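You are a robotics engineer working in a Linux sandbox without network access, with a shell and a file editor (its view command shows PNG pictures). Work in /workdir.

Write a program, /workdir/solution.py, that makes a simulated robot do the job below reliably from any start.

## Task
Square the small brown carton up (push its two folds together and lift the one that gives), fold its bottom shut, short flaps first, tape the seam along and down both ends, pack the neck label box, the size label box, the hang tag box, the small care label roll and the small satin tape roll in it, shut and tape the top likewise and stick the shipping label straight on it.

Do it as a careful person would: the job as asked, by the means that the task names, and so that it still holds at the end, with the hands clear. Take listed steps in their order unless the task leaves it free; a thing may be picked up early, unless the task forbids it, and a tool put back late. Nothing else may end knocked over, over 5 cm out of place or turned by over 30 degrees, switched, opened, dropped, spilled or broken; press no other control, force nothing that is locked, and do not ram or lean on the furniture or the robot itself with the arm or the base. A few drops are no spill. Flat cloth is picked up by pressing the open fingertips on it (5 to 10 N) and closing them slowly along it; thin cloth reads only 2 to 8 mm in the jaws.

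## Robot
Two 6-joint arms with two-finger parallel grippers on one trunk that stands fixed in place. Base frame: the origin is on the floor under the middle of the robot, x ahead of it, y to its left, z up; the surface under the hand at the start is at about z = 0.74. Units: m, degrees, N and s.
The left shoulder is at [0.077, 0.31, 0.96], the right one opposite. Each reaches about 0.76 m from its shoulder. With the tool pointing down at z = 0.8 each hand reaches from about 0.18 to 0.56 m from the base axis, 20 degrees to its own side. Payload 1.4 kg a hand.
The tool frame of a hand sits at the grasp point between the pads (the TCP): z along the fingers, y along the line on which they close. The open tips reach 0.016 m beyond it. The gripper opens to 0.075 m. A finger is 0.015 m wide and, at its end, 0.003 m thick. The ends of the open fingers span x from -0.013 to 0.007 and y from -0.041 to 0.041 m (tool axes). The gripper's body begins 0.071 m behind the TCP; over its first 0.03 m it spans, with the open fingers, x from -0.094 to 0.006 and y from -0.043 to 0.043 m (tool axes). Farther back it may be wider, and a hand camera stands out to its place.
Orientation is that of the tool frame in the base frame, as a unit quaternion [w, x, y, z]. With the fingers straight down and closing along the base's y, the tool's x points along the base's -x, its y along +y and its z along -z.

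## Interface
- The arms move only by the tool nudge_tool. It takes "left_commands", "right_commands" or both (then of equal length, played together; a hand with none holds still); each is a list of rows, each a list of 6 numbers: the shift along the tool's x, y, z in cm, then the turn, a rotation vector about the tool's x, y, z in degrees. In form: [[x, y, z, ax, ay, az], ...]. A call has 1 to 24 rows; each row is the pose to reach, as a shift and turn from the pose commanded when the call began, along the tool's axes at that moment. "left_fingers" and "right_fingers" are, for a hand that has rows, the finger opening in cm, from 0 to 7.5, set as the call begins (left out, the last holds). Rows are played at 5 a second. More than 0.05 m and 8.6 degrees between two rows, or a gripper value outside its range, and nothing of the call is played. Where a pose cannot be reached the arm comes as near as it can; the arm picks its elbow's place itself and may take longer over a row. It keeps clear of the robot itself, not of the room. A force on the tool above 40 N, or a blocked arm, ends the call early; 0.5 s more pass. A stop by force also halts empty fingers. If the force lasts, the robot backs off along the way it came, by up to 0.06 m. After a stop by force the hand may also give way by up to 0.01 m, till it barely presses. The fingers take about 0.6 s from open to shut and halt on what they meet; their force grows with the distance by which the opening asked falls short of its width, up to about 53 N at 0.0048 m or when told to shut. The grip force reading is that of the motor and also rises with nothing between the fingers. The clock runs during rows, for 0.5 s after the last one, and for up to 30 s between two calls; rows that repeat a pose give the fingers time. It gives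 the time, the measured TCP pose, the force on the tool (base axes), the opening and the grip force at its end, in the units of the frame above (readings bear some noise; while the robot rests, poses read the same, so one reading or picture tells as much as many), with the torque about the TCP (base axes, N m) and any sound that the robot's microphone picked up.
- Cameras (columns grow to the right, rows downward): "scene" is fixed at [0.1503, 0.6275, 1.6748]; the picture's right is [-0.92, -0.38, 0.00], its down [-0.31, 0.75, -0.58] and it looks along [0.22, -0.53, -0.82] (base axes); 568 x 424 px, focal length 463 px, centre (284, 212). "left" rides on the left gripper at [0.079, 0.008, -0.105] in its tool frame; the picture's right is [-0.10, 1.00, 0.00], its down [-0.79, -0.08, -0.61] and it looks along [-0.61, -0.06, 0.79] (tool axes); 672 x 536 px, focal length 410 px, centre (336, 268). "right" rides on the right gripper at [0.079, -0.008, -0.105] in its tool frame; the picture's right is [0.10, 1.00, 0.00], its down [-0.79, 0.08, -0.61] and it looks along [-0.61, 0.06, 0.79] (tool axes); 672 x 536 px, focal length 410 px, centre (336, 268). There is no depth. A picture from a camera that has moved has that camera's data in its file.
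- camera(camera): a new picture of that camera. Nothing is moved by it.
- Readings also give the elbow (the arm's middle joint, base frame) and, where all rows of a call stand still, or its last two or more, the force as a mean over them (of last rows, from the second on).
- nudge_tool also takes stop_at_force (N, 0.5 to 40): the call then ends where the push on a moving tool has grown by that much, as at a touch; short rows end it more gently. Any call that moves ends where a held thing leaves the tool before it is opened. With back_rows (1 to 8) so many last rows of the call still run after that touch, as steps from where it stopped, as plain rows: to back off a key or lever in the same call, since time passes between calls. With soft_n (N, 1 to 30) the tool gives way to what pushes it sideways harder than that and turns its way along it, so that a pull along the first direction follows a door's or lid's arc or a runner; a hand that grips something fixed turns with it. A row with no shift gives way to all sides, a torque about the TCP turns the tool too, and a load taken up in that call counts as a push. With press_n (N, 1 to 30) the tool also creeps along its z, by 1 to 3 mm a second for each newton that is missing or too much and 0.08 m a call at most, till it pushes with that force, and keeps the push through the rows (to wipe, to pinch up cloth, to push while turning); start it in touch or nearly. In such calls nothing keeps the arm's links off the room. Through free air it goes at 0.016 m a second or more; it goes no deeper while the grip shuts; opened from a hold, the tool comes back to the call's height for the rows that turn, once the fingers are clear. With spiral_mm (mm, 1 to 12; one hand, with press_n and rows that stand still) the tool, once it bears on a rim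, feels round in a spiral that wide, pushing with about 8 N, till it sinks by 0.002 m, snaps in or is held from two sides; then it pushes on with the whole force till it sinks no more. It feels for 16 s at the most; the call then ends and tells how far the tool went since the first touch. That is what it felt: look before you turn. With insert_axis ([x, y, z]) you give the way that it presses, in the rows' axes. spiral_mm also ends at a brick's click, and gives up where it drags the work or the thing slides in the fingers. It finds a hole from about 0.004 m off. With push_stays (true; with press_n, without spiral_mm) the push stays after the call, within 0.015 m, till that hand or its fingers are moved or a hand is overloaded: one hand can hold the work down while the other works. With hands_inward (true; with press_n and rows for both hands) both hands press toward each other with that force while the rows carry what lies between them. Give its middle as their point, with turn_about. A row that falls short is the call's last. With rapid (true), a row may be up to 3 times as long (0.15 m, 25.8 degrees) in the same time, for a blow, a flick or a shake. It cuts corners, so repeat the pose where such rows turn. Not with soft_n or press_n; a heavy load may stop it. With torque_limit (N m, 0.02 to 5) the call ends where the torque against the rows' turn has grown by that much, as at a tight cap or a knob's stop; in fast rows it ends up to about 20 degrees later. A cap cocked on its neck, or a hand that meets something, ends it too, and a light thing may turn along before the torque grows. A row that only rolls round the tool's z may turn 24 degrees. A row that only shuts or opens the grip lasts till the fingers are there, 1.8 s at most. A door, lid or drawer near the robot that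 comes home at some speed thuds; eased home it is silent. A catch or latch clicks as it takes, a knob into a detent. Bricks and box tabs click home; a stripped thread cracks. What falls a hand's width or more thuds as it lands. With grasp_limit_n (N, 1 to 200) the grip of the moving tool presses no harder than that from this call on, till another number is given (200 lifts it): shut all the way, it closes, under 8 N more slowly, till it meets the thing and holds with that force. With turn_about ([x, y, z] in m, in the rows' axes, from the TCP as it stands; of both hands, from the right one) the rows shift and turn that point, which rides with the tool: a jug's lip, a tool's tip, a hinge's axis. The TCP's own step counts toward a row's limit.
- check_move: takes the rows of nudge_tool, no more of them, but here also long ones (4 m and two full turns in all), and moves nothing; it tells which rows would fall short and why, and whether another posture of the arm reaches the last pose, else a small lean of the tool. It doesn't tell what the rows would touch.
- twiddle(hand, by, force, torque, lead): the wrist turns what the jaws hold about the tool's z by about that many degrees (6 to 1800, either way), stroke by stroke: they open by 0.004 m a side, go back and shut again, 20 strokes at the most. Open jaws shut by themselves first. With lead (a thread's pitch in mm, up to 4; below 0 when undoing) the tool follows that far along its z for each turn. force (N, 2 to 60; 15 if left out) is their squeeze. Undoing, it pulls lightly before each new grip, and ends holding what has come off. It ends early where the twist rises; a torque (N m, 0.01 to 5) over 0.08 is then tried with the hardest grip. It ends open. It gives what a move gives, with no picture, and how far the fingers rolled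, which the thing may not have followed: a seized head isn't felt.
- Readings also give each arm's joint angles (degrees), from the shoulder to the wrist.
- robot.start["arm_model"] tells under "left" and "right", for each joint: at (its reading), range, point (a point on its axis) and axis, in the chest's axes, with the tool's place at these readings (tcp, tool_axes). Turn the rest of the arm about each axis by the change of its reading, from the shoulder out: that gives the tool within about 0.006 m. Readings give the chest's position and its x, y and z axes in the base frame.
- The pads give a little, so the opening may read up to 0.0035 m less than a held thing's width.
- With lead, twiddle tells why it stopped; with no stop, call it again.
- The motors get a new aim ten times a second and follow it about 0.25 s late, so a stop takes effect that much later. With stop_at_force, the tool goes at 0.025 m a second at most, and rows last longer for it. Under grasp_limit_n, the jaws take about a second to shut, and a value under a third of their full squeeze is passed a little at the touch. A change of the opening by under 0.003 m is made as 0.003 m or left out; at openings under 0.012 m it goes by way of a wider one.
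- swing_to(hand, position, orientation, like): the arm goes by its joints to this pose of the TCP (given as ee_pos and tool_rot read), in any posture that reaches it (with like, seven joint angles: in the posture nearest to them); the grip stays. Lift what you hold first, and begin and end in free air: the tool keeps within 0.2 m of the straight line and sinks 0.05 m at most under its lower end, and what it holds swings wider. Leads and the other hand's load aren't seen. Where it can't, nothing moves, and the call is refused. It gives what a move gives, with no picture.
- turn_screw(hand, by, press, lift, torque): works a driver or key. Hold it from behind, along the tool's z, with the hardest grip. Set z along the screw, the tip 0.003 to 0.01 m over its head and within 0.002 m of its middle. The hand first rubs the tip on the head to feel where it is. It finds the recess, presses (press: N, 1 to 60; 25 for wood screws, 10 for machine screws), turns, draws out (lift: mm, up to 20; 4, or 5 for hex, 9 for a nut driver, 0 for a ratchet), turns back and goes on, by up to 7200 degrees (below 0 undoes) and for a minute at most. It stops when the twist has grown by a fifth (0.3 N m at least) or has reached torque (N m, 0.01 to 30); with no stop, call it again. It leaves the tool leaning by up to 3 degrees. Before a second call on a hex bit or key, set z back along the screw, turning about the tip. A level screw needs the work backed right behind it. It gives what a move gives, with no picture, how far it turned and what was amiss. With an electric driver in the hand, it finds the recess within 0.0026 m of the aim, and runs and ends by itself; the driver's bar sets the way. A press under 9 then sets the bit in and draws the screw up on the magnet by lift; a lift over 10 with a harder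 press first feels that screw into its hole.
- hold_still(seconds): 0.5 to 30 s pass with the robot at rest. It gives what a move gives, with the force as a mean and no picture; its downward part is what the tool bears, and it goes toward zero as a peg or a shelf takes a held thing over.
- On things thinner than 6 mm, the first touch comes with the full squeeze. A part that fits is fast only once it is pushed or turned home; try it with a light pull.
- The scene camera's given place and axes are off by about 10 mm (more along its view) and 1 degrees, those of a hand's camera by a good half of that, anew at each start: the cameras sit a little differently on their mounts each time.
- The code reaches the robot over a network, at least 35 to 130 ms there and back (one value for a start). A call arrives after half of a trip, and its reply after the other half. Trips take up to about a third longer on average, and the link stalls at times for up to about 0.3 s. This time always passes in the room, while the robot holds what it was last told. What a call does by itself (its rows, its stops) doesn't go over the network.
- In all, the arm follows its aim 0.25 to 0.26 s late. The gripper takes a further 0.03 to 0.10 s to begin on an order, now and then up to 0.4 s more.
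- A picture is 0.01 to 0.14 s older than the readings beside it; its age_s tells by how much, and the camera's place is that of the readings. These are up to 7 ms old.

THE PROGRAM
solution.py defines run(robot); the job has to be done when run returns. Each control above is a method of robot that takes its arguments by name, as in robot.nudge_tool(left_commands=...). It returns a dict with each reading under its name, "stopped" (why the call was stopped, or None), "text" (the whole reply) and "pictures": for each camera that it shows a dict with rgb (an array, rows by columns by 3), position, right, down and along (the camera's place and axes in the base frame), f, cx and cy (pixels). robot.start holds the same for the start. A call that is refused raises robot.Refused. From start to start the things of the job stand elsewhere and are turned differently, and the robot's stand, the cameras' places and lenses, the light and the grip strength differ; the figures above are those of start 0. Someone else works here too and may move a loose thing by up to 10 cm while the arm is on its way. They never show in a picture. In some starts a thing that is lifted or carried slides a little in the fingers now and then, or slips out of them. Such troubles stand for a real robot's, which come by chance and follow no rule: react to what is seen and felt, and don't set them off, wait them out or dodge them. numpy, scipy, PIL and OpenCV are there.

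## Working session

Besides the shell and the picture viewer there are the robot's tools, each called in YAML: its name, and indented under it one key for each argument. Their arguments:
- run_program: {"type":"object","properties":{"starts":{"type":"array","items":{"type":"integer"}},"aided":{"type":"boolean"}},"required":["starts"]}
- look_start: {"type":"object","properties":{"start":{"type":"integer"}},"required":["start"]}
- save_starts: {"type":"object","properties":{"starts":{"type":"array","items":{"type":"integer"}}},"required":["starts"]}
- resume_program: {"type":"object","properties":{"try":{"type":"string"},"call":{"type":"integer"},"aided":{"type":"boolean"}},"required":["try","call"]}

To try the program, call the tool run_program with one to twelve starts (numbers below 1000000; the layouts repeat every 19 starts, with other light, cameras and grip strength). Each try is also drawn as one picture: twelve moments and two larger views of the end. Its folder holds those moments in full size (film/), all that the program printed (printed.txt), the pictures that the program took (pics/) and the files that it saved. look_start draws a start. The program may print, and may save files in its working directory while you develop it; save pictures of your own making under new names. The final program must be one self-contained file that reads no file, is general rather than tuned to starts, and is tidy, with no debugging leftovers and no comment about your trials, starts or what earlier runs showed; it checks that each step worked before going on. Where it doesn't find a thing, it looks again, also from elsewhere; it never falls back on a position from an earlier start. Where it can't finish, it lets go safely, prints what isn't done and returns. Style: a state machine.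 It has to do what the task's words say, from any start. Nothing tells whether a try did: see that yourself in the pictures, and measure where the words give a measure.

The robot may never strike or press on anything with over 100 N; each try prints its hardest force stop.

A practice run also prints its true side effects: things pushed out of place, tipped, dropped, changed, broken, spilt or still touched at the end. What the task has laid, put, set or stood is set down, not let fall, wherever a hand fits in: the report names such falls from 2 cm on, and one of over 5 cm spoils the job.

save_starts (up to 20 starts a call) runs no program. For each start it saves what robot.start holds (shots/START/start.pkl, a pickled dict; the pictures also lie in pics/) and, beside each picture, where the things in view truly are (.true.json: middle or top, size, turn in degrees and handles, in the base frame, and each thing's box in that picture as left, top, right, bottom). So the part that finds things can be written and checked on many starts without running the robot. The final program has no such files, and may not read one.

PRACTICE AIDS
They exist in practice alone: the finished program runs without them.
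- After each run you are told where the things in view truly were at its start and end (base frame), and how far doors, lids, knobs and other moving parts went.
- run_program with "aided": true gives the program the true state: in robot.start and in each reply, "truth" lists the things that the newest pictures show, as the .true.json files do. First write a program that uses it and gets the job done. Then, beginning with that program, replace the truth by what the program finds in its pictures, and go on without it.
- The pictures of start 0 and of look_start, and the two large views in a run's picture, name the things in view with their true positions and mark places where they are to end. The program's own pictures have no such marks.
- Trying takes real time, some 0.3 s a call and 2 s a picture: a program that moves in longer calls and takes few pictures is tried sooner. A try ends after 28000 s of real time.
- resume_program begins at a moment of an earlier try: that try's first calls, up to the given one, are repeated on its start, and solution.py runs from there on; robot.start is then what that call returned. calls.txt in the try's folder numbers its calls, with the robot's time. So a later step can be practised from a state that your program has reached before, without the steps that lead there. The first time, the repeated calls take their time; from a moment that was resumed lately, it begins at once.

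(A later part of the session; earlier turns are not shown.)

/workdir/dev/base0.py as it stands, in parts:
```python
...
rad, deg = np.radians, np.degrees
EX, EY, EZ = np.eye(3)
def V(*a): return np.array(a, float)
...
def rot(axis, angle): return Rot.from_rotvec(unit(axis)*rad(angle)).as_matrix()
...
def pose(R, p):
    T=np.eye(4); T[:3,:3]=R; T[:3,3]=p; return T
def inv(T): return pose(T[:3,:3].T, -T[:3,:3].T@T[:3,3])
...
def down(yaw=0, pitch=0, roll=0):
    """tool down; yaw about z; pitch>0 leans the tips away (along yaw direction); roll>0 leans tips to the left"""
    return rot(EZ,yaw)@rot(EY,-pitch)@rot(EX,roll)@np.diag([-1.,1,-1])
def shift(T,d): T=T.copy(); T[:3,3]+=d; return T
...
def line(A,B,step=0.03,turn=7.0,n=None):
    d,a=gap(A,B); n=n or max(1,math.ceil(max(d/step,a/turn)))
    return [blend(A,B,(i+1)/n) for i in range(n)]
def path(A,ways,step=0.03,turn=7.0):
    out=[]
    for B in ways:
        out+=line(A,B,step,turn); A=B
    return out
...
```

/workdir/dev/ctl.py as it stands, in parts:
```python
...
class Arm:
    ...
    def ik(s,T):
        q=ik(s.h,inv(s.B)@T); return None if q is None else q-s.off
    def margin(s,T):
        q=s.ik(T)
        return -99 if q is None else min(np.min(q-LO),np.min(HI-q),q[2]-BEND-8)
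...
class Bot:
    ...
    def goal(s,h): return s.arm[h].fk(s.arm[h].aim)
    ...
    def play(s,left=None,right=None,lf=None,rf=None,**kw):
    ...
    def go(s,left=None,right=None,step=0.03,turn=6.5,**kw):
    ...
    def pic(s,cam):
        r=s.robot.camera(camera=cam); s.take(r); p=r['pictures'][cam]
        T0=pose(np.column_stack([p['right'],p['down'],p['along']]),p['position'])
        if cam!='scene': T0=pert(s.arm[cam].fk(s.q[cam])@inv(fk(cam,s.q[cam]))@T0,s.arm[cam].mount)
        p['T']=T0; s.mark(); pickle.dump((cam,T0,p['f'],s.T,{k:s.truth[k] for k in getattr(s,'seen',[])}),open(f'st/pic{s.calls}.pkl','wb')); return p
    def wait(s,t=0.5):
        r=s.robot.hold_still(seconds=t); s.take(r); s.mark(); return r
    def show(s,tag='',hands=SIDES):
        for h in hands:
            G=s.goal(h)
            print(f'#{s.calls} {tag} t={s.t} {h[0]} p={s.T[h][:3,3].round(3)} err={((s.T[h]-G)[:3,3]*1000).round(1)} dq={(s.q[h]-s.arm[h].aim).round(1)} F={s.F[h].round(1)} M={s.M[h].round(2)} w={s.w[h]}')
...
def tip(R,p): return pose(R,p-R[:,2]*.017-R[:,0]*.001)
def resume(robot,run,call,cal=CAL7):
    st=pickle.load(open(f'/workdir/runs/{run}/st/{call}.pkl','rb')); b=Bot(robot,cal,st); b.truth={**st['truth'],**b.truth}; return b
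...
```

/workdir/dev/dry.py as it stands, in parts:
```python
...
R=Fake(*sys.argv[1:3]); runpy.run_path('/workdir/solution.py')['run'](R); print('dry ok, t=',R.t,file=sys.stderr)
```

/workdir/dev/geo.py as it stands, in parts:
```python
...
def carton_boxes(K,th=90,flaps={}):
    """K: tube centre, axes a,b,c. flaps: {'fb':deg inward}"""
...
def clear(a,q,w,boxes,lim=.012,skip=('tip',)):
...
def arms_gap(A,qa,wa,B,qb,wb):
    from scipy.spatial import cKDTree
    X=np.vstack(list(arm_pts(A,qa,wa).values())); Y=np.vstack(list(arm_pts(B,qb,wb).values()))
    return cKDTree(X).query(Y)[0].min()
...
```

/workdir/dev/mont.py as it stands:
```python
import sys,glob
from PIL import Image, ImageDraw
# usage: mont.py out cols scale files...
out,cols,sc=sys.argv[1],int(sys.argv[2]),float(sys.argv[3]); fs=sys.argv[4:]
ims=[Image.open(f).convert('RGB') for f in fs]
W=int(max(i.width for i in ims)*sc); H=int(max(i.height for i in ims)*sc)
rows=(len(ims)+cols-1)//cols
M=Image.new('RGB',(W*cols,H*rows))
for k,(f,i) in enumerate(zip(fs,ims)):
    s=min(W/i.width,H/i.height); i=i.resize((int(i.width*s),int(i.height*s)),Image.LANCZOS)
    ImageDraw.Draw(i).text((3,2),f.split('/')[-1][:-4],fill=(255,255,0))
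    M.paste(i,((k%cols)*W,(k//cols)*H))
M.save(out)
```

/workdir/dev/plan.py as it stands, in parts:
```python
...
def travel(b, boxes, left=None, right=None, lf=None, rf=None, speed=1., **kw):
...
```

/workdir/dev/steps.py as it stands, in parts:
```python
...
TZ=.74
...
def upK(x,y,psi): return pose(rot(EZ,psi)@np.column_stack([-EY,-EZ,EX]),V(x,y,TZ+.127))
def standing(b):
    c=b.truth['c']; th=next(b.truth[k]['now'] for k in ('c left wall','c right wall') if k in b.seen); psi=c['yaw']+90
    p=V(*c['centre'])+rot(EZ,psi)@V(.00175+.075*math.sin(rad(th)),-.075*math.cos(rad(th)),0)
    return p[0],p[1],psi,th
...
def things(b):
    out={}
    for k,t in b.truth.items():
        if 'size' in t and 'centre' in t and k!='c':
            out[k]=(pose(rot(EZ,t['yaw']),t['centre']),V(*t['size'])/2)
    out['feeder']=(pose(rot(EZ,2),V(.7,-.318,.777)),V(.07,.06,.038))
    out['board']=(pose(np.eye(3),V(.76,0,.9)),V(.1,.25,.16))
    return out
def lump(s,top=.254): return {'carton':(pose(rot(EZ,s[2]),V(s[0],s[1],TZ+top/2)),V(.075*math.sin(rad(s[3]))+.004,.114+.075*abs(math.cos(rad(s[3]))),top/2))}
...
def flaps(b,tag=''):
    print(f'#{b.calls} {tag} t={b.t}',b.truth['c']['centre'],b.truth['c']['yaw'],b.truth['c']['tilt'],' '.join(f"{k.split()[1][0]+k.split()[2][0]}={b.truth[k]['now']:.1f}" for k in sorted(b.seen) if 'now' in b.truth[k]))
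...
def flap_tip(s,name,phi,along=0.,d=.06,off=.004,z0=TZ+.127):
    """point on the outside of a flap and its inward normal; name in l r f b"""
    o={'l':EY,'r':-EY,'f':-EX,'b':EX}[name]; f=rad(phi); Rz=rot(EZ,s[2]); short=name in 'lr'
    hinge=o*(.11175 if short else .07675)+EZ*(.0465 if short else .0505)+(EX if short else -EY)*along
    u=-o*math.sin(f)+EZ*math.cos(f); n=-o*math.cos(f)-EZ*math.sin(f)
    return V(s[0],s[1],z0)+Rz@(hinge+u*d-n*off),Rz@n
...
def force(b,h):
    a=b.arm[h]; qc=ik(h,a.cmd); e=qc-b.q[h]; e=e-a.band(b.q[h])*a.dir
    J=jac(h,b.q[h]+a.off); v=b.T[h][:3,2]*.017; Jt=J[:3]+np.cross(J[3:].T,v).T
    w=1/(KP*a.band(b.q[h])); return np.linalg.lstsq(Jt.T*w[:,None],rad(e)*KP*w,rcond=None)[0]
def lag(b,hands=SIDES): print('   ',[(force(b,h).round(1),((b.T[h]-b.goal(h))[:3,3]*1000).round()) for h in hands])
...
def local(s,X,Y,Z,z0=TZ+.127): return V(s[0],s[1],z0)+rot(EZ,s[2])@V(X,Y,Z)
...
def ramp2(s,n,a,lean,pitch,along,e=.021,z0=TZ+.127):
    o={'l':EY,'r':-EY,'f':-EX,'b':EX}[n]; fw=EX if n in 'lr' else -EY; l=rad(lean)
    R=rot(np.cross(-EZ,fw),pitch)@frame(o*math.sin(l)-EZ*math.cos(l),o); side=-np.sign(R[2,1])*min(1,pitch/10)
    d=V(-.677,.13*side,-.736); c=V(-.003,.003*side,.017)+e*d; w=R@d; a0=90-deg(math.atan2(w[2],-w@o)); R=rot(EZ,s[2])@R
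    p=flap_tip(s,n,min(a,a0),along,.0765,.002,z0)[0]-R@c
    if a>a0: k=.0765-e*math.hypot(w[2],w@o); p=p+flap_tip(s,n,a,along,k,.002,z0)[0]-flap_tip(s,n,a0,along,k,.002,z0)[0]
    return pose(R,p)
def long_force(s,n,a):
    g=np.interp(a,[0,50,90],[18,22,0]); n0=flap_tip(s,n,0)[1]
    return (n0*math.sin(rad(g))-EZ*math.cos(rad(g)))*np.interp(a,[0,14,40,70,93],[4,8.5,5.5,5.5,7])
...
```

```bash
cd /workdir; cat runs/035_start7/printed.txt | cut -c1-260 | head -60
```

```text
#88 bridge t=158.5 [0.353, -0.063, 0.866] -46.0 90 bb=-5.8 bw=91.7 fb=0.1 ft=-0.0 lb=104.4 lt=-1.2 lw=88.3 rb=92.7 rw=88.3
[(26, [(1, 'finger', 'bb')], 6), (32, [(2, 'finger', 'bb')], 5), (36, [(4, 'finger', 'bb')], 14), (39, [(-1, 'finger', 'fb'), (4, 'finger', 'bb')], 30), (40, [(0, 'finger', 'fb'), (1, 'body', 'fb')], 24)]
#90 on t=164.5 [0.354, -0.063, 0.866] -46.0 90 bb=-7.9 bw=91.6 fb=0.1 ft=0.1 lb=106.3 lt=-1.2 lw=88.4 rb=94.2 rw=88.4
    [(array([ 1.5, -0.6, -3.4]), array([-2.,  2., -2.])), (array([ 1.8, -0.8, -2.7]), array([-9.,  1., -1.]))]
#91 b15 t=165.9 [0.353, -0.064, 0.866] -46.0 90 bb=14.8 bw=91.7 fb=0.1 ft=0.7 lb=107.3 lt=-1.2 lw=88.3 rb=94.8 rw=88.3
    [(array([ 0.8, -1.8, -8.3]), array([-5., -1., -3.])), (array([ 1.8, -0.8, -2.5]), array([-9.,  1., -2.]))]
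#92 b30 t=167.1 [0.352, -0.065, 0.866] -46.0 90 bb=24.9 bw=91.7 fb=0.1 ft=1.6 lb=108.1 lt=-1.2 lw=88.3 rb=95.2 rw=88.3
    [(array([-0.2, -2.1, -6.4]), array([-1.,  2., -0.])), (array([ 1.8, -0.8, -2.1]), array([-9.,  0., -3.]))]
#93 b46 t=168.3 [0.352, -0.065, 0.866] -46.0 90 bb=44.5 bw=91.7 fb=0.1 ft=1.6 lb=108.3 lt=-1.2 lw=88.3 rb=95.4 rw=88.3
    [(array([ 0.3, -1.5, -5.7]), array([-3.,  1., -2.])), (array([ 1.8, -0.8, -2.1]), array([-9.,  0., -3.]))]
#94 b62 t=169.7 [0.352, -0.066, 0.866] -46.0 90 bb=60.7 bt=0.3 bw=92.6 fb=-2.6 lb=86.4 lt=-1.2 lw=87.4 rb=88.9 rw=87.4
    [(array([-1.4, -0.1, -3.5]), array([-2., -2., -2.])), (array([-0.8, -0.8,  1. ]), array([-0., -2., -1.]))]
#95 b93 t=171.3 [0.351, -0.074, 0.866] -46.0 90 bb=86.9 bt=-0.2 bw=92.6 fb=-2.0 lb=89.4 lt=-1.2 lw=87.4 rb=89.6
    [(array([-3.1,  0.8, -5.3]), array([ 5., -1.,  3.])), (array([-0.4, -0.5,  0.8]), array([-2., -2., -1.]))]
#98 free t=181.0 [0.35, -0.076, 0.866] -45.0 90 bb=49.6 bt=-0.2 bw=92.6 fb=-1.4 lb=84.8 lt=-1.2 lw=87.4 rb=88.7
[(24, [(1, 'finger', 'fb')], 211), (30, [(2, 'finger', 'fb')], 235), (33, [(4, 'finger', 'fb')], 252), (35, [(-1, 'finger', 'bb'), (4, 'finger', 'fb')], 268), (36, [(-1, 'finger', 'bb'), (0, 'body', 'bb')], 279)]
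#101 on t=188.8 [0.352, -0.079, 0.866] -44.0 90 bb=49.5 bw=92.6 fb=-1.5 ft=2.0 lb=84.8 lw=87.4 rb=88.7 rw=87.4
    [(array([ 0.6, -0. , -2.8]), array([-4., -0.,  1.])), (array([-1.1,  0.3,  2.4]), array([-1., -1., -5.]))]
#102 f15 t=190.0 [0.357, -0.075, 0.866] -44.0 90 bb=48.1 bw=92.0 fb=10.0 ft=-2.2 lb=85.1 lw=88.0 rb=88.4 rw=88.0
    [(array([ 2. ,  1.5, -7. ]), array([-2.,  1., -0.])), (array([-1.1,  0.3,  2.4]), array([-1., -1., -5.]))]
#103 f30 t=191.2 [0.366, -0.071, 0.866] -44.0 90 bb=47.1 bw=91.7 fb=14.1 ft=-2.9 lb=85.2 lw=88.3 rb=88.1 rw=88.3
    [(array([ 1.7,  2.4, -6.3]), array([-2., -3.,  5.])), (array([-1.1,  0.3,  2.4]), array([-1., -1., -5.]))]
#104 f46 t=192.5 [0.379, -0.065, 0.866] -44.0 90 bb=47.0 bw=91.6 fb=14.6 ft=-2.9 lb=85.2 lw=88.4 rb=88.1 rw=88.4
    [(array([ 2.1,  1.7, -7.2]), array([-1., -8., 18.])), (array([-1.1,  0.3,  2.4]), array([-1., -1., -5.]))]
```

View /workdir/runs/035_start7/film.png

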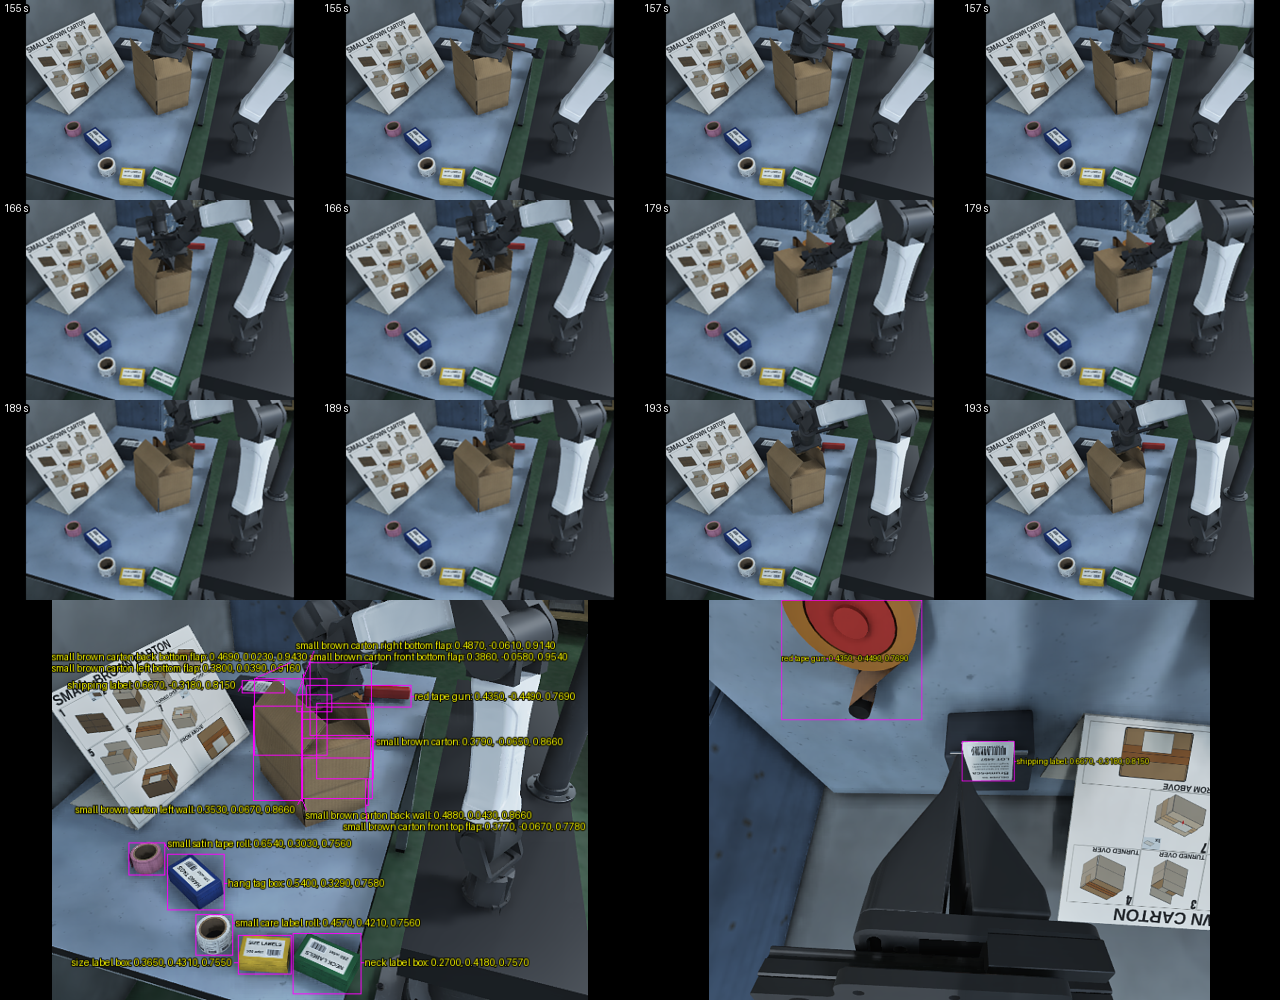

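```bash
cd /workdir
cat >> dev/steps.py <<'E'
def straddle2(s,X,Y,Z,pitch=40,z0=TZ+.127,w=.075):
    """open left gripper across the seam; X is the place of the front fingertip"""
    return tip(down(s[2]-90,pitch),local(s,X+w/2+.0015,Y,.0505+Z,z0))
def shut3(b,s,z0=TZ+.127,AL=-.07):
    K=upK(*s[:3]); K[2,3]=z0; bx=lambda sf,bk,fr:carton_boxes(K,90,{'lb':sf,'rb':sf,'bb':bk,'fb':fr}); arm=b.arm['left']; ra=b.arm['right']
    H=tip(rot(EZ,s[2])@rot(EY,-15)@rot(EX,35)@down(),local(s,.025,-.08,.0535,z0))
    print(ra.margin(H),clear(ra,ra.ik(H),0,bx(90,90,0)),clear(ra,ra.ik(H),0,bx(90,90,50)))
    travel(b,{**things(b),**bx(90,88,0)},right=shift(H,EZ*.025)); b.go(right=H,step=.008); b.play(right=[H]*2,rp=-EZ*8); flaps(b,'anchor'); lag(b)
    b.go(left=shift(b.goal('left'),EZ*.04),lp=[EZ*0]); flaps(b,'off'); s=standing(b); K=upK(*s[:3]); K[2,3]=z0
    n='f'; P=lambda a:ramp2(s,n,a,17,40,AL,z0=z0); B=lambda a:bx(90,90,a)
    print([(round(arm.margin(P(a))),clear(arm,arm.ik(P(a)),0,B(a),.005),round(1000*arms_gap(arm,arm.ik(P(a)),0,ra,ra.aim,0))) for a in (-5,25,48,70,92)])
    travel(b,{**things(b),**B(0)},left=shift(P(0),EZ*.018),lf=0); b.go(left=P(0),step=.009,lp=-EZ*3); flaps(b,'on'); lag(b)
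    for a0,a1 in ((0,20),(20,46),(46,93)):
        W=np.linspace(a0,a1,2+int((a1-a0)/7))[1:]
        b.play(left=[P(a) for a in W],lp=[long_force(s,n,a) for a in W]); flaps(b,f'{n}{a1}'); lag(b)
    b.wait(4); b.play(left=[P(a) for a in (82,70,58,46,36)],lp=[EZ*0]); flaps(b,'free'); s=standing(b); K=upK(*s[:3]); K[2,3]=z0
    d=.0378; S=lambda a:straddle2(s,-.07675+d*math.sin(rad(a))-.003*math.cos(rad(a)),.03,d*math.cos(rad(a))+.003*math.sin(rad(a)),z0=z0)
    print([(round(arm.margin(S(a))),clear(arm,arm.ik(S(a)),.075,B(max(a,52)),.005),round(1000*arms_gap(arm,arm.ik(S(a)),.075,ra,ra.aim,0))) for a in (35,50,70,90)])
    travel(b,{**things(b),**B(48)},left=shift(S(45),EZ*.02),lf=.075); W=np.linspace(45,90,7)
    b.play(left=[S(a) for a in W],lp=[flap_tip(s,'f',a)[1]*np.interp(a,[45,90],[1,9]) for a in W]); flaps(b,'straddle'); lag(b)
    b.play(left=[S(90)]*3,lp=-EZ*14,right=line(H,shift(H,EZ*.04),n=3),rp=[EZ*0]); flaps(b,'alone'); lag(b); b.pic('left')
E
cat > solution.py <<'E'
import sys; sys.path.insert(0,'/workdir/dev')
from steps import *
def run(robot):
    b=resume(robot,'035_start7',95); b.pic('scene')
    shut3(b,standing(b))
E
DRY=1 python3 dev/dry.py 035_start7 95 | grep -v '^#\|array'
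```

```text
Traceback (most recent call last):
  File "/workdir/dev/dry.py", line 32, in <module>
    R=Fake(*sys.argv[1:3]); runpy.run_path('/workdir/solution.py')['run'](R); print('dry ok, t=',R.t,file=sys.stderr)
                            ~~~~~~~~~~~~~~~~~~~~~~~~~~~~~~~~~~~~~~~~~~~~~^^^
  File "/workdir/solution.py", line 5, in run
    shut3(b,standing(b))
    ~~~~~^^^^^^^^^^^^^^^
  File "/workdir/dev/steps.py", line 244, in shut3
    print(ra.margin(H),clear(ra,ra.ik(H),0,bx(90,90,0)),clear(ra,ra.ik(H),0,bx(90,90,50)))
                       ~~~~~^^^^^^^^^^^^^^^^^^^^^^^^^^^
  File "/workdir/dev/geo.py", line 50, in clear
    for k,X in arm_pts(a,q,w).items():
               ~~~~~~~^^^^^^^
  File "/workdir/dev/geo.py", line 35, in arm_pts
    T=a.fk(q); out={k:v@T[:3,:3].T+T[:3,3] for k,v in hand_pts(w).items()}
  File "/workdir/dev/ctl.py", line 16, in fk
    def fk(s,q): return s.B@fk(s.h,q+s.off)
                                   ~^~~~~~
TypeError: unsupported operand type(s) for +: 'NoneType' and 'float'
```

```bash
cd /workdir; sed -i 's/H=tip(rot(EZ,s\[2\])@rot(EY,-15)@rot(EX,35)@down()/H=tip(rot(EZ,s[2])@rot(EY,-25)@rot(EX,35)@down()/' dev/steps.py; DRY=1 python3 dev/dry.py 035_start7 95 | grep -v '^#\|array'
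```

```text
-3.1296561579554236 [(9, 'finger', 'bb')] [(9, 'finger', 'bb')]Traceback (most recent call last):
  File "/workdir/dev/dry.py", line 32, in <module>
    R=Fake(*sys.argv[1:3]); runpy.run_path('/workdir/solution.py')['run'](R); print('dry ok, t=',R.t,file=sys.stderr)
                            ~~~~~~~~~~~~~~~~~~~~~~~~~~~~~~~~~~~~~~~~~~~~~^^^
  File "/workdir/solution.py", line 5, in run
    shut3(b,standing(b))
    ~~~~~^^^^^^^^^^^^^^^
  File "/workdir/dev/steps.py", line 245, in shut3
    travel(b,{**things(b),**bx(90,88,0)},right=shift(H,EZ*.025)); b.go(right=H,step=.008); b.play(right=[H]*2,rp=-EZ*8); flaps(b,'anchor'); lag(b)
    ~~~~~~^^^^^^^^^^^^^^^^^^^^^^^^^^^^^^^^^^^^^^^^^^^^^^^^^^^^^^
  File "/workdir/dev/plan.py", line 92, in travel
    if G[h] is None or b.arm[h].margin(b.arm[h].fk(G[h]))<-1: raise RuntimeError(f'{h} unreachable {G[h]}')
                                                              ^^^^^^^^^^^^^^^^^^^^^^^^^^^^^^^^^^^^^^^^^^^^^
RuntimeError: right unreachable None
```

```bash
cd /workdir; sed -i 's/H=tip(rot(EZ,s\[2\])@rot(EY,-25)@rot(EX,35)@down()/H=tip(rot(EZ,s[2])@rot(EY,-38)@rot(EX,30)@down()/' dev/steps.py; DRY=1 python3 dev/dry.py 035_start7 95 | grep -v '^#\|array'
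```

```text
35.04619926722901 [(8, 'finger', 'bb')] [(2, 'finger', 'fb'), (8, 'finger', 'bb')]
  >97 ['']
  >98 ['']
  >99 ['']
  >100 ['']
[(25, [(1, 'finger', 'fb')], 141), (32, [(2, 'finger', 'fb')], 139), (36, [(4, 'finger', 'fb')], 141), (38, [(4, 'finger', 'fb')], 143), (39, [], 139)]
  >101 ['']
  >102 ['']
  >103 ['']
  >104 ['']
  >105 ['']
  >106 ['']
  >108 ['']
[(66, [], 83), (67, [], 83), (66, [], 82), (64, [], 83)]
  >109 ['']
  >110 ['']
  >111 ['']dry ok, t= 32.6
```

```bash
cd /workdir; sed -i 's/local(s,.025,-.08,.0535,z0))/local(s,.035,-.09,.0535,z0))/' dev/steps.py; DRY=1 python3 dev/dry.py 035_start7 95 | grep -v '^#\|array\|>'
```

```text
31.900719386204365 [(8, 'finger', 'bb')] [(8, 'finger', 'bb'), (8, 'finger', 'fb')]
[(25, [(1, 'finger', 'fb')], 152), (32, [(2, 'finger', 'fb')], 149), (36, [(4, 'finger', 'fb')], 151), (38, [(4, 'finger', 'fb')], 155), (39, [], 152)]
[(66, [], 93), (67, [], 92), (66, [], 93), (64, [], 92)]dry ok, t= 32.6
```

resume_program:
  try: "035_start7"
  call: 95
  aided: true

```text
start 7: the program ran to its end; ended at 205 s after 17 calls; force stops 0; side effects: ship carton back bottom is still touched; ship carton front bottom is still touched; picture: runs/036_start7/film.png
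truly, at the start (base frame, m): small brown carton middle [0.335, -0.004, 0.742], turned -87.0 degrees; neck label box middle [0.322, 0.181, 0.757], turned -19.0 degrees; small brown carton inside top [0.29, -0.006, 0.818], turned -87.0 degrees; size label box middle [0.365, 0.431, 0.755], turned -167.0 degrees; hang tag box middle [0.584, 0.002, 0.758], turned -90.0 degrees; small care label roll middle [0.416, 0.265, 0.756], turned -94.0 degrees; small satin tape roll middle [0.654, 0.303, 0.756], turned -13.0 degrees; shipping label middle [0.667, -0.318, 0.815], turned -88.0 degrees; small brown carton front bottom flap middle [0.246, -0.008, 0.742], turned to 0.0 degrees (shut 90.0, open 0.0); small brown carton left bottom flap middle [0.248, 0.027, 0.748], turned to 0.0 degrees (shut 90.0, open 0.0); small brown carton left wall middle [0.333, 0.032, 0.748], turned to 2.0 degrees (shut 90.0, open 0.0); small brown carton back bottom flap middle [0.254, -0.158, 0.751], turned to 0.0 degrees (shut 90.0, open 0.0); small brown carton back wall middle [0.343, -0.153, 0.751], turned to 178.0 degrees (shut 90.0, open 0.0); small brown carton left top flap middle [0.418, 0.036, 0.748], turned to 0.0 degrees (shut 90.0, open 0.0); small brown carton front top flap middle [0.423, 0.001, 0.742], turned to 0.0 degrees (shut 90.0, open 0.0); small brown carton back top flap middle [0.431, -0.148, 0.751], turned to 0.0 degrees (shut 90.0, open 0.0)
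truly, at the end (base frame, m): small brown carton middle [0.357, -0.071, 0.866], turned -45.0 degrees; neck label box middle [0.27, 0.418, 0.757], turned -10.0 degrees; small brown carton inside top [0.412, -0.017, 0.911], turned -45.0 degrees; size label box middle [0.365, 0.431, 0.755], turned -167.0 degrees; hang tag box middle [0.54, 0.329, 0.758], turned -28.0 degrees; small care label roll middle [0.457, 0.421, 0.756], turned -94.0 degrees; small satin tape roll middle [0.654, 0.303, 0.756], turned -13.0 degrees; shipping label middle [0.667, -0.318, 0.815], turned -88.0 degrees; small brown carton left bottom flap middle [0.361, 0.033, 0.913], turned to 90.0 degrees (shut 90.0, open 0.0); small brown carton front bottom flap middle [0.384, -0.044, 0.919], turned to 86.8 degrees (shut 90.0, open 0.0); small brown carton back bottom flap middle [0.442, 0.007, 0.917], turned to 90.3 degrees (shut 90.0, open 0.0); small brown carton right bottom flap middle [0.466, -0.07, 0.913], turned to 90.0 degrees (shut 90.0, open 0.0); small brown carton left wall middle [0.334, 0.061, 0.866], turned to 88.2 degrees (shut 90.0, open 0.0); small brown carton right wall middle [0.492, -0.098, 0.866], turned to 88.2 degrees (shut 90.0, open 0.0); small brown carton back wall middle [0.469, 0.034, 0.866], turned to 91.8 degrees (shut 90.0, open 0.0); small brown carton left top flap middle [0.334, 0.061, 0.781], turned to -1.1 degrees (shut 90.0, open 0.0)
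truly, parts that move: small brown carton front bottom flap turns from 90 (shut) to 0 (open) degrees: 0 at the start, -3.3 to 90.3 on the way, 86.8 at the end; small brown carton left bottom flap turns from 90 (shut) to 0 (open) degrees: 0 at the start, 0 to 108.3 on the way, 90 at the end; small brown carton left wall turns from 90 (shut) to 0 (open) degrees: 2 at the start, 2 to 88.4 on the way, 88.2 at the end; small brown carton back bottom flap turns from 90 (shut) to 0 (open) degrees: 0 at the start, -7.9 to 90.3 on the way, 90.3 at the end; small brown carton back wall turns from 90 (shut) to 0 (open) degrees: 178 at the start, 91.6 to 178 on the way, 91.8 at the end; small brown carton left top flap turns from 90 (shut) to 0 (open) degrees: 0 at the start, -1.2 to 0 on the way, -1.1 at the end; small brown carton front top flap turns from 90 (shut) to 0 (open) degrees: 0 at the start, -0.1 to 1.6 on the way, 1.6 at the end; small brown carton back top flap turns from 90 (shut) to 0 (open) degrees: 0 at the start, -0.2 to 6.1 on the way, 4.1 at the end
31.900719386204365 [(8, 'finger', 'bb')] [(8, 'finger', 'bb'), (8, 'finger', 'fb')]
#99 anchor t=177.5 [0.351, -0.074, 0.866] -45.0 90 bb=90.3 bw=92.5 fb=-2.2 lb=90.0 lt=-1.2 lw=87.5 rb=90.0 rw=87.5
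    [(array([-3.5,  1. , -5.1]), array([ 4., -1.,  0.])), (array([-0.2, -1.6, -7.9]), array([1., 9., 4.]))]
#100 off t=178.7 [0.351, -0.074, 0.866] -45.0 90 bb=90.3 bt=-0.0 bw=92.4 fb=-1.5 lb=90.0 lw=87.6 rb=90.0 rw=87.6
[(24, [(1, 'finger', 'fb')], 154), (30, [(2, 'finger', 'fb')], 152), (35, [(4, 'finger', 'fb')], 152), (37, [(4, 'finger', 'fb')], 157), (38, [], 153)]
#103 on t=186.7 [0.352, -0.075, 0.866] -45.0 90 bb=90.3 bt=0.7 bw=92.4 fb=-3.3 lb=90.0 lw=87.6 rb=90.0 rw=87.6
    [(array([ 0.7, -0.2, -2.7]), array([-5.,  1., -1.])), (array([-0.5, -1.9, -7.8]), array([1., 9., 3.]))]
#104 f20 t=187.9 [0.355, -0.071, 0.866] -45.0 90 bb=90.3 bt=4.0 bw=92.4 fb=12.3 lb=90.0 lw=87.6 rb=90.0 rw=87.6
    [(array([ 2.5,  0.3, -7.7]), array([-5.,  2.,  1.])), (array([-0.8, -2.1, -7.8]), array([ 3., 10.,  3.]))]
#105 f46 t=189.3 [0.358, -0.07, 0.866] -45.0 90 bb=90.3 bt=6.1 bw=91.8 fb=33.2 lb=90.0 lw=88.2 rb=90.0 rw=88.2
    [(array([ 3.2, -3. , -9.1]), array([-5.,  1.,  9.])), (array([-0.8, -2.2, -7.8]), array([ 3., 10.,  3.]))]
#106 f93 t=191.3 [0.357, -0.072, 0.866] -45.0 90 bb=90.3 bw=91.8 fb=90.3 lb=90.0 lt=-1.2 lw=88.2 rb=90.0 rw=88.2
    [(array([ 0.6, -1.3, -7.5]), array([-3.,  2.,  0.])), (array([-0.6, -2.1, -7.9]), array([ 2., 10.,  3.]))]
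#108 free t=197.6 [0.357, -0.072, 0.866] -45.0 90 bb=90.3 bt=4.2 bw=91.8 fb=51.6 lb=90.0 lw=88.2 rb=90.0 rw=88.2
[(66, [], 93), (67, [], 93), (66, [], 92), (64, [], 93)]
#110 straddle t=203.8 [0.357, -0.072, 0.866] -45.0 90 bb=90.3 bw=91.8 fb=86.4 lb=90.0 lt=-1.2 lw=88.2 rb=90.0 rw=88.2
    [(array([  1.9,  -0.6, -10.4]), array([-5., -2.,  1.])), (array([-0.7, -2.2, -7.8]), array([ 2., 10.,  3.]))]
#111 alone t=205.2 [0.357, -0.071, 0.866] -45.0 90 bb=90.3 bw=91.8 fb=86.8 lb=90.0 lt=-1.1 lw=88.2 rb=90.0 rw=88.2
    [(array([  1.8,  -0.5, -14.9]), array([-7., -1., -1.])), (array([-0.8, -2.3,  0. ]), array([2., 8., 2.]))]
```

```bash
cd /workdir
cat > dev/gun.py <<'E'
from steps import *
ROLLER=V(.1415,-.0505,0)
GRIP=pose(np.diag([1.,-1,-1]),V(-.037,-.019,-.005))
def gun_balls(G=GRIP):
    B=[(.038+.03*math.cos(a),.008+.03*math.sin(a),0,.03) for a in np.arange(0,6.28,1.05)]+[(.1415,-.0505,z,.014) for z in (-.015,.015)]+[(.12,-.03,0,.028)]+[(x,-.019,0,.02) for x in (-.14,-.11,-.08,-.05)]
    B=np.array(B); I=inv(G); B[:,:3]=B[:,:3]@I[:3,:3].T+I[:3,3]; return B
def gun_of(b): t=b.truth['red tape gun']; return pose(rot(EZ,t['yaw']),t['centre'])
def take_gun(b,G,boxes,turn=55):
    arm=b.arm['right']; F=G@pose(rot(EY,-12)@np.diag([-1.,1,-1]),V(-.085,-.019,-.003))
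    travel(b,boxes,right=shift(F,EZ*.06),rf=.05); b.go(right=F,step=.015); b.play(right=[F]*4,rf=0); b.show('forward',['right'])
    D=pose(rot(EZ,turn),F[:3,3])@pose(np.eye(3),-F[:3,3]); F2=D@F
    b.go(right=[shift(F,EZ*.02),shift(F2,EZ*.02)],step=.01); b.wait(.5); b.show('turned',['right']); lag(b,['right'])
    b.go(right=F2,step=.01); b.play(right=[F2]*3,rf=.05); b.go(right=shift(F2,EZ*.06)); G2=D@G; T=G2@GRIP
    print('margin',arm.margin(T),arm.ik(T))
    travel(b,{**boxes,'gun':(G2,V(.155,.063,.03))},right=shift(T,EZ*.07)); b.pic('right'); print(b.truth.get('red tape gun'),G2[:3,3],deg(math.atan2(G2[1,0],G2[0,0])))
    b.go(right=T,step=.015); b.play(right=[T]*4,rf=0); b.show('flipped',['right']); arm.held=gun_balls()
    b.go(right=shift(T,EZ*.07),step=.015); b.wait(.5); b.show('lifted',['right']); lag(b,['right']); b.pic('right'); print(b.truth.get('red tape gun'),(b.T['right']@inv(GRIP))[:3,3])
def gun_at(s,Y,Z,th,X=0.,z0=TZ+.127+.054):
    c,n=math.cos(rad(th)),math.sin(rad(th)); R=rot(EZ,s[2])@np.column_stack([V(0,-n,-c),V(0,-c,n),-EX])
    return pose(R,local(s,X,Y,Z,z0)-R@ROLLER)@GRIP
E
cat > solution.py <<'E'
import sys; sys.path.insert(0,'/workdir/dev')
from gun import *
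def run(robot):
    b=resume(robot,'036_start7',112); b.pic('scene'); s=standing(b); arm=b.arm['right']
    boxes={**things(b),**lump(s,.185)}; boxes.pop('red tape gun',None)
    for Y,Z,th in ((-.15,-.05,-25),(-.1255,0,-15),(-.05,.012,10),(.05,.012,30),(.1255,0,55),(.1255,-.05,60)):
        T=gun_at(s,Y,Z,th); print(Y,Z,th,arm.margin(T),arm.ik(T),T[:3,3])
    take_gun(b,pose(rot(EZ,11),V(.435,-.449,.769)),boxes)
    travel(b,boxes,right=gun_at(s,-.16,-.03,-20),speed=.7); b.wait(.5); b.show('hang',['right']); lag(b,['right']); b.pic('scene'); b.pic('left'); b.pic('right')
    print(b.truth.get('red tape gun'),(b.T['right']@inv(GRIP))[:3,3])
E
DRY=1 python3 dev/dry.py 036_start7 112 | grep -v '^#\|array\|>'
```

```text
-0.15 -0.05 -25 39.186011664378505 [ -3.4835  29.6355 106.3447 -44.8068  41.186   25.1083] [ 0.596  -0.1945  1.0195]
-0.1255 0 -15 44.877163566095284 [  2.2077  14.761  110.1739 -33.7985  46.8772  15.1601] [ 0.5594 -0.1578  1.0853]
-0.05 0.012 10 49.53370377843848 [ 26.5273  -6.4186 125.4663 -27.9895  71.1964  -9.6896] [ 0.4518 -0.0503  1.1143]
0.05 0.012 30 46.0116347100294 [ 60.4071  -6.4714 128.9884 -31.4628 105.0759 -29.5344] [0.3373 0.0643 1.1033]
0.1255 0 55 41.937969726411886 [ 84.1938  15.7694 121.4115 -46.062  128.8623 -54.3968] [0.2371 0.1645 1.0492]
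0.1255 -0.05 60 28.084141351751974 [ 85.7663  26.8969 124.1455 -59.9159 130.4347 -59.3849] [0.2295 0.172  0.9875]
margin 34.99804235686548 [-30.9886  34.8441 113.3149  33.1731  89.7063  83.002 ]
{'name': 'red tape gun', 'centre': [0.435, -0.449, 0.769], 'size': [0.307, 0.125, 0.058], 'yaw': 11.0, 'tilt': 0, 'foot_top_z': [0.74, 0.798], 'handles': [[0.347, -0.484, 0.769]]} [ 0.3724 -0.3985  0.769 ] 66.0
{'name': 'red tape gun', 'centre': [0.435, -0.449, 0.769], 'size': [0.307, 0.125, 0.058], 'yaw': 11.0, 'tilt': 0, 'foot_top_z': [0.74, 0.798], 'handles': [[0.347, -0.484, 0.769]]} [ 0.3766 -0.4058  0.8481]
{'name': 'red tape gun', 'centre': [0.435, -0.449, 0.769], 'size': [0.307, 0.125, 0.058], 'yaw': 11.0, 'tilt': 0, 'foot_top_z': [0.74, 0.798], 'handles': [[0.347, -0.484, 0.769]]} [ 0.5907 -0.1939  0.9903]dry ok, t= 33.300000000000004
```

resume_program:
  try: "036_start7"
  call: 112
  aided: true

```text
start 7: the program ran to its end; ended at 243 s after 23 calls; force stops 0; side effects: ship carton back bottom is still touched; ship carton front bottom is still touched; ship gun is still touched; ship gun does not stay where it was left; picture: runs/037_start7/film.png
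truly, at the start (base frame, m): small brown carton middle [0.335, -0.004, 0.742], turned -87.0 degrees; neck label box middle [0.322, 0.181, 0.757], turned -19.0 degrees; small brown carton inside top [0.29, -0.006, 0.818], turned -87.0 degrees; size label box middle [0.365, 0.431, 0.755], turned -167.0 degrees; hang tag box middle [0.584, 0.002, 0.758], turned -90.0 degrees; small care label roll middle [0.416, 0.265, 0.756], turned -94.0 degrees; small satin tape roll middle [0.654, 0.303, 0.756], turned -13.0 degrees; shipping label middle [0.667, -0.318, 0.815], turned -88.0 degrees; small brown carton front bottom flap middle [0.246, -0.008, 0.742], turned to 0.0 degrees (shut 90.0, open 0.0); small brown carton left bottom flap middle [0.248, 0.027, 0.748], turned to 0.0 degrees (shut 90.0, open 0.0); small brown carton left wall middle [0.333, 0.032, 0.748], turned to 2.0 degrees (shut 90.0, open 0.0); small brown carton back bottom flap middle [0.254, -0.158, 0.751], turned to 0.0 degrees (shut 90.0, open 0.0); small brown carton back wall middle [0.343, -0.153, 0.751], turned to 178.0 degrees (shut 90.0, open 0.0); small brown carton left top flap middle [0.418, 0.036, 0.748], turned to 0.0 degrees (shut 90.0, open 0.0); small brown carton front top flap middle [0.423, 0.001, 0.742], turned to 0.0 degrees (shut 90.0, open 0.0); small brown carton back top flap middle [0.431, -0.148, 0.751], turned to 0.0 degrees (shut 90.0, open 0.0)
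truly, at the end (base frame, m): small brown carton middle [0.359, -0.07, 0.866], turned -45.0 degrees; neck label box middle [0.27, 0.418, 0.757], turned -10.0 degrees; small brown carton inside top [0.413, -0.016, 0.911], turned -45.0 degrees; size label box middle [0.365, 0.431, 0.755], turned -167.0 degrees; hang tag box middle [0.54, 0.329, 0.758], turned -28.0 degrees; small care label roll middle [0.457, 0.421, 0.756], turned -94.0 degrees; small satin tape roll middle [0.654, 0.303, 0.756], turned -13.0 degrees; shipping label middle [0.667, -0.318, 0.815], turned -88.0 degrees; small brown carton left bottom flap middle [0.362, 0.034, 0.913], turned to 90.0 degrees (shut 90.0, open 0.0); small brown carton front bottom flap middle [0.386, -0.043, 0.918], turned to 88.2 degrees (shut 90.0, open 0.0); small brown carton back bottom flap middle [0.444, 0.008, 0.917], turned to 90.3 degrees (shut 90.0, open 0.0); red tape gun middle [0.582, -0.198, 0.961], turned 133.0 degrees; small brown carton left wall middle [0.336, 0.062, 0.866], turned to 87.9 degrees (shut 90.0, open 0.0); small brown carton back wall middle [0.471, 0.035, 0.866], turned to 92.1 degrees (shut 90.0, open 0.0); small brown carton right bottom flap middle [0.468, -0.069, 0.913], turned to 90.0 degrees (shut 90.0, open 0.0); small brown carton right wall middle [0.494, -0.097, 0.866], turned to 87.9 degrees (shut 90.0, open 0.0)
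truly, parts that move: small brown carton front bottom flap turns from 90 (shut) to 0 (open) degrees: 0 at the start, -3.3 to 90.3 on the way, 88.2 at the end; small brown carton left bottom flap turns from 90 (shut) to 0 (open) degrees: 0 at the start, 0 to 90 on the way, 90 at the end; small brown carton left wall turns from 90 (shut) to 0 (open) degrees: 2 at the start, 2 to 88.2 on the way, 87.9 at the end; small brown carton back bottom flap turns from 90 (shut) to 0 (open) degrees: 0 at the start, 0 to 90.3 on the way, 90.3 at the end; small brown carton back wall turns from 90 (shut) to 0 (open) degrees: 178 at the start, 91.8 to 178 on the way, 92.1 at the end; small brown carton left top flap turns from 90 (shut) to 0 (open) degrees: 0 at the start, -1.2 to 0 on the way, -1.1 at the end; small brown carton front top flap turns from 90 (shut) to 0 (open) degrees: 0 at the start, -0.3 to 0 on the way, -0.3 at the end; small brown carton back top flap turns from 90 (shut) to 0 (open) degrees: 0 at the start, -0.2 to 6.1 on the way, 4.1 at the end
-0.15 -0.05 -25 39.186011664378505 [ -3.4835  29.6355 106.3447 -44.8068  41.186   25.1083] [ 0.596  -0.1945  1.0195]
-0.1255 0 -15 44.877163566095284 [  2.2077  14.761  110.1739 -33.7985  46.8772  15.1601] [ 0.5594 -0.1578  1.0853]
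-0.05 0.012 10 49.53370377843848 [ 26.5273  -6.4186 125.4663 -27.9895  71.1964  -9.6896] [ 0.4518 -0.0503  1.1143]
0.05 0.012 30 46.0116347100294 [ 60.4071  -6.4714 128.9884 -31.4628 105.0759 -29.5344] [0.3373 0.0643 1.1033]
0.1255 0 55 41.937969726411886 [ 84.1938  15.7694 121.4115 -46.062  128.8623 -54.3968] [0.2371 0.1645 1.0492]
0.1255 -0.05 60 28.084141351751974 [ 85.7663  26.8969 124.1455 -59.9159 130.4347 -59.3849] [0.2295 0.172  0.9875]
#116 forward t=212.1 r p=[ 0.352 -0.484  0.761] err=[-3.5 -0.5 -5.1] dq=[-0.1  0.5  0.7 -0.9  0.4 -0.1] F=[-0.2  0.8  4.4] M=[ 0.08  0.15 -0.01] w=0.0219
#118 turned t=216.2 r p=[ 0.35  -0.487  0.777] err=[-4.8 -3.5 -9. ] dq=[ 0.3  1.2  0.7 -1.5  2.4  0.1] F=[-7.1  3.7 -2.2] M=[-0.55  0.07 -0.09] w=0.0219
    [(array([0.3, 2.1, 5.2]), array([-5., -3., -9.]))]
margin 34.99804235686548 [-30.9886  34.8441 113.3149  33.1731  89.7063  83.002 ]
{'name': 'red tape gun', 'centre': [0.373, -0.393, 0.769], 'size': [0.307, 0.125, 0.058], 'yaw': 66.0, 'tilt': 0, 'foot_top_z': [0.74, 0.798], 'handles': [[0.351, -0.486, 0.769]]} [ 0.3724 -0.3985  0.769 ] 66.0
#126 flipped t=231.1 r p=[ 0.373 -0.438  0.763] err=[-1.9  1.8 -1.4] dq=[-0.1  0.3  0.1  0.3 -0.4  0.3] F=[-0.5  0.6  7.5] M=[-0.29 -0.11  0.04] w=0.0219
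#128 lifted t=233.8 r p=[ 0.369 -0.445  0.823] err=[ -5.4  -4.5 -11.3] dq=[-0.   1.1  1.  -1.5  2.2  0.4] F=[-0.1  0.5 -8.5] M=[-0.25 -0.09  0.05] w=0.0219
    [(array([-0.3,  0.9,  6.7]), array([ -5.,  -4., -11.]))]
{'name': 'red tape gun', 'centre': [0.37, -0.399, 0.826], 'size': [0.307, 0.125, 0.058], 'yaw': 66.0, 'tilt': 3, 'foot_top_z': [0.788, 0.863], 'handles': [[0.348, -0.491, 0.83]]} [ 0.3674 -0.4029  0.8266]
#132 hang t=242.7 r p=[ 0.588 -0.191  1.011] err=[ -5.8   1.4 -36.8] dq=[ 0.3  1.5  2.1  2.9  0.6 -0.6] F=[ 0.3 -0.6 -0.3] M=[ 0.04  0.15 -0.08] w=0.0219
    [(array([-1.2, -0.9,  3.6]), array([ -6.,   1., -37.]))]
{'name': 'red tape gun', 'centre': [0.582, -0.198, 0.961], 'size': [0.307, 0.125, 0.058], 'yaw': 133.0, 'tilt': 90, 'foot_top_z': [0.795, 1.127], 'handles': [[0.598, -0.215, 1.053]]} [ 0.5836 -0.198   0.9702]
```

```bash
cd /workdir; ls runs/037_start7/pics | grep png
```

```text
148_left.png
149_scene.png
162_right.png
167_right.png
172_scene.png
173_left.png
174_right.png
```

```bash
cd /workdir; python3 dev/mont.py tmp/m.png 2 1 runs/037_start7/pics/{172_scene,173_left,174_right,162_right}.png
```

```text
(no output)
```

View /workdir/tmp/m.png

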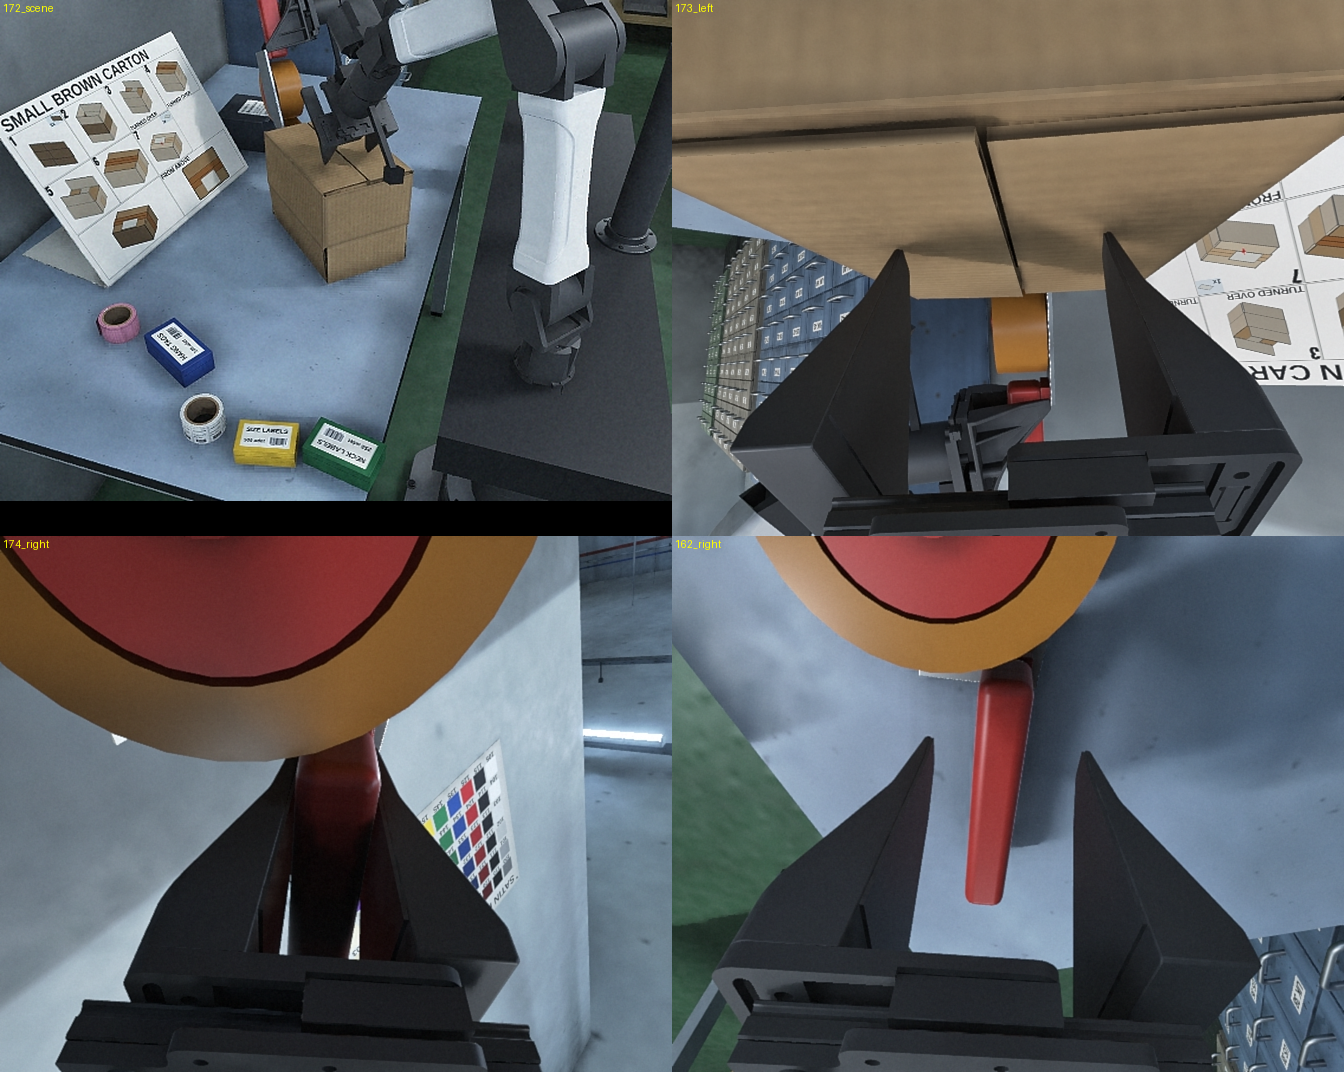

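```bash
cd /workdir
cat >> dev/gun.py <<'E'
def roller(b,s,z0=TZ+.127+.054):
    G=b.T['right']@inv(GRIP); p=rot(EZ,-s[2])@(G[:3,:3]@ROLLER+G[:3,3]-local(s,0,0,0,z0)); gx=rot(EZ,-s[2])@G[:3,0]
    t=b.truth.get('red tape gun'); e=(V(*t['centre'])-G[:3,3])*1000 if 'red tape gun' in b.seen else V(0)
    print('    roller',(p*1000).round(),'th',round(deg(math.atan2(-gx[1],-gx[2]))),'F',(rot(EZ,-s[2])@force(b,'right')).round(1),'true-model',e.round())
def roll(b,s,ways,step=.012,turn=5,**kw):
    """ways: (Y,Z,theta,FY,FZ)"""
    W=[]
    for p,q in zip(ways,ways[1:]):
        p,q=np.array(p,float),np.array(q,float); n=math.ceil(max(np.linalg.norm((q-p)[:2])/step,abs(q-p)[2]/turn,1)); W+=[p+(q-p)*(i+1)/n for i in range(n)]
    return b.play(right=[gun_at(s,*w[:3]) for w in W],rp=[rot(EZ,s[2])@V(0,w[3],w[4]) for w in W],**kw)
E
cat > solution.py <<'E'
import sys; sys.path.insert(0,'/workdir/dev')
from gun import *
def run(robot):
    b=resume(robot,'037_start7',135); b.pic('scene'); s=standing(b); arm=b.arm['right']; arm.held=gun_balls(); arm.load=(.45,V(.062,-.01,0))
    W=[(-.16,-.03,-20,0,0),(-.16,0,-20,0,0),(-.14,-.045,-20,0,0),(-.1255,-.045,-20,1,0),(-.1255,-.045,-20,4,0),(-.1255,-.02,-15,4,0),(-.1255,0,-10,4,0),(-.122,.0085,-5,3,-3),(-.1135,.012,0,0,-6),(-.08,.012,5,0,-6),(-.03,.012,5,0,-6)]
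    for i,j in ((0,2),(2,4),(4,6),(6,9),(9,10)):
        roll(b,s,W[i:j+1]); flaps(b,str(W[j])); roller(b,s)
        if j in (6,9,10): b.pic('left'); b.pic('scene')
E
DRY=1 python3 dev/dry.py 037_start7 135 -q
```

```text
dry ok, t= 8.4
```

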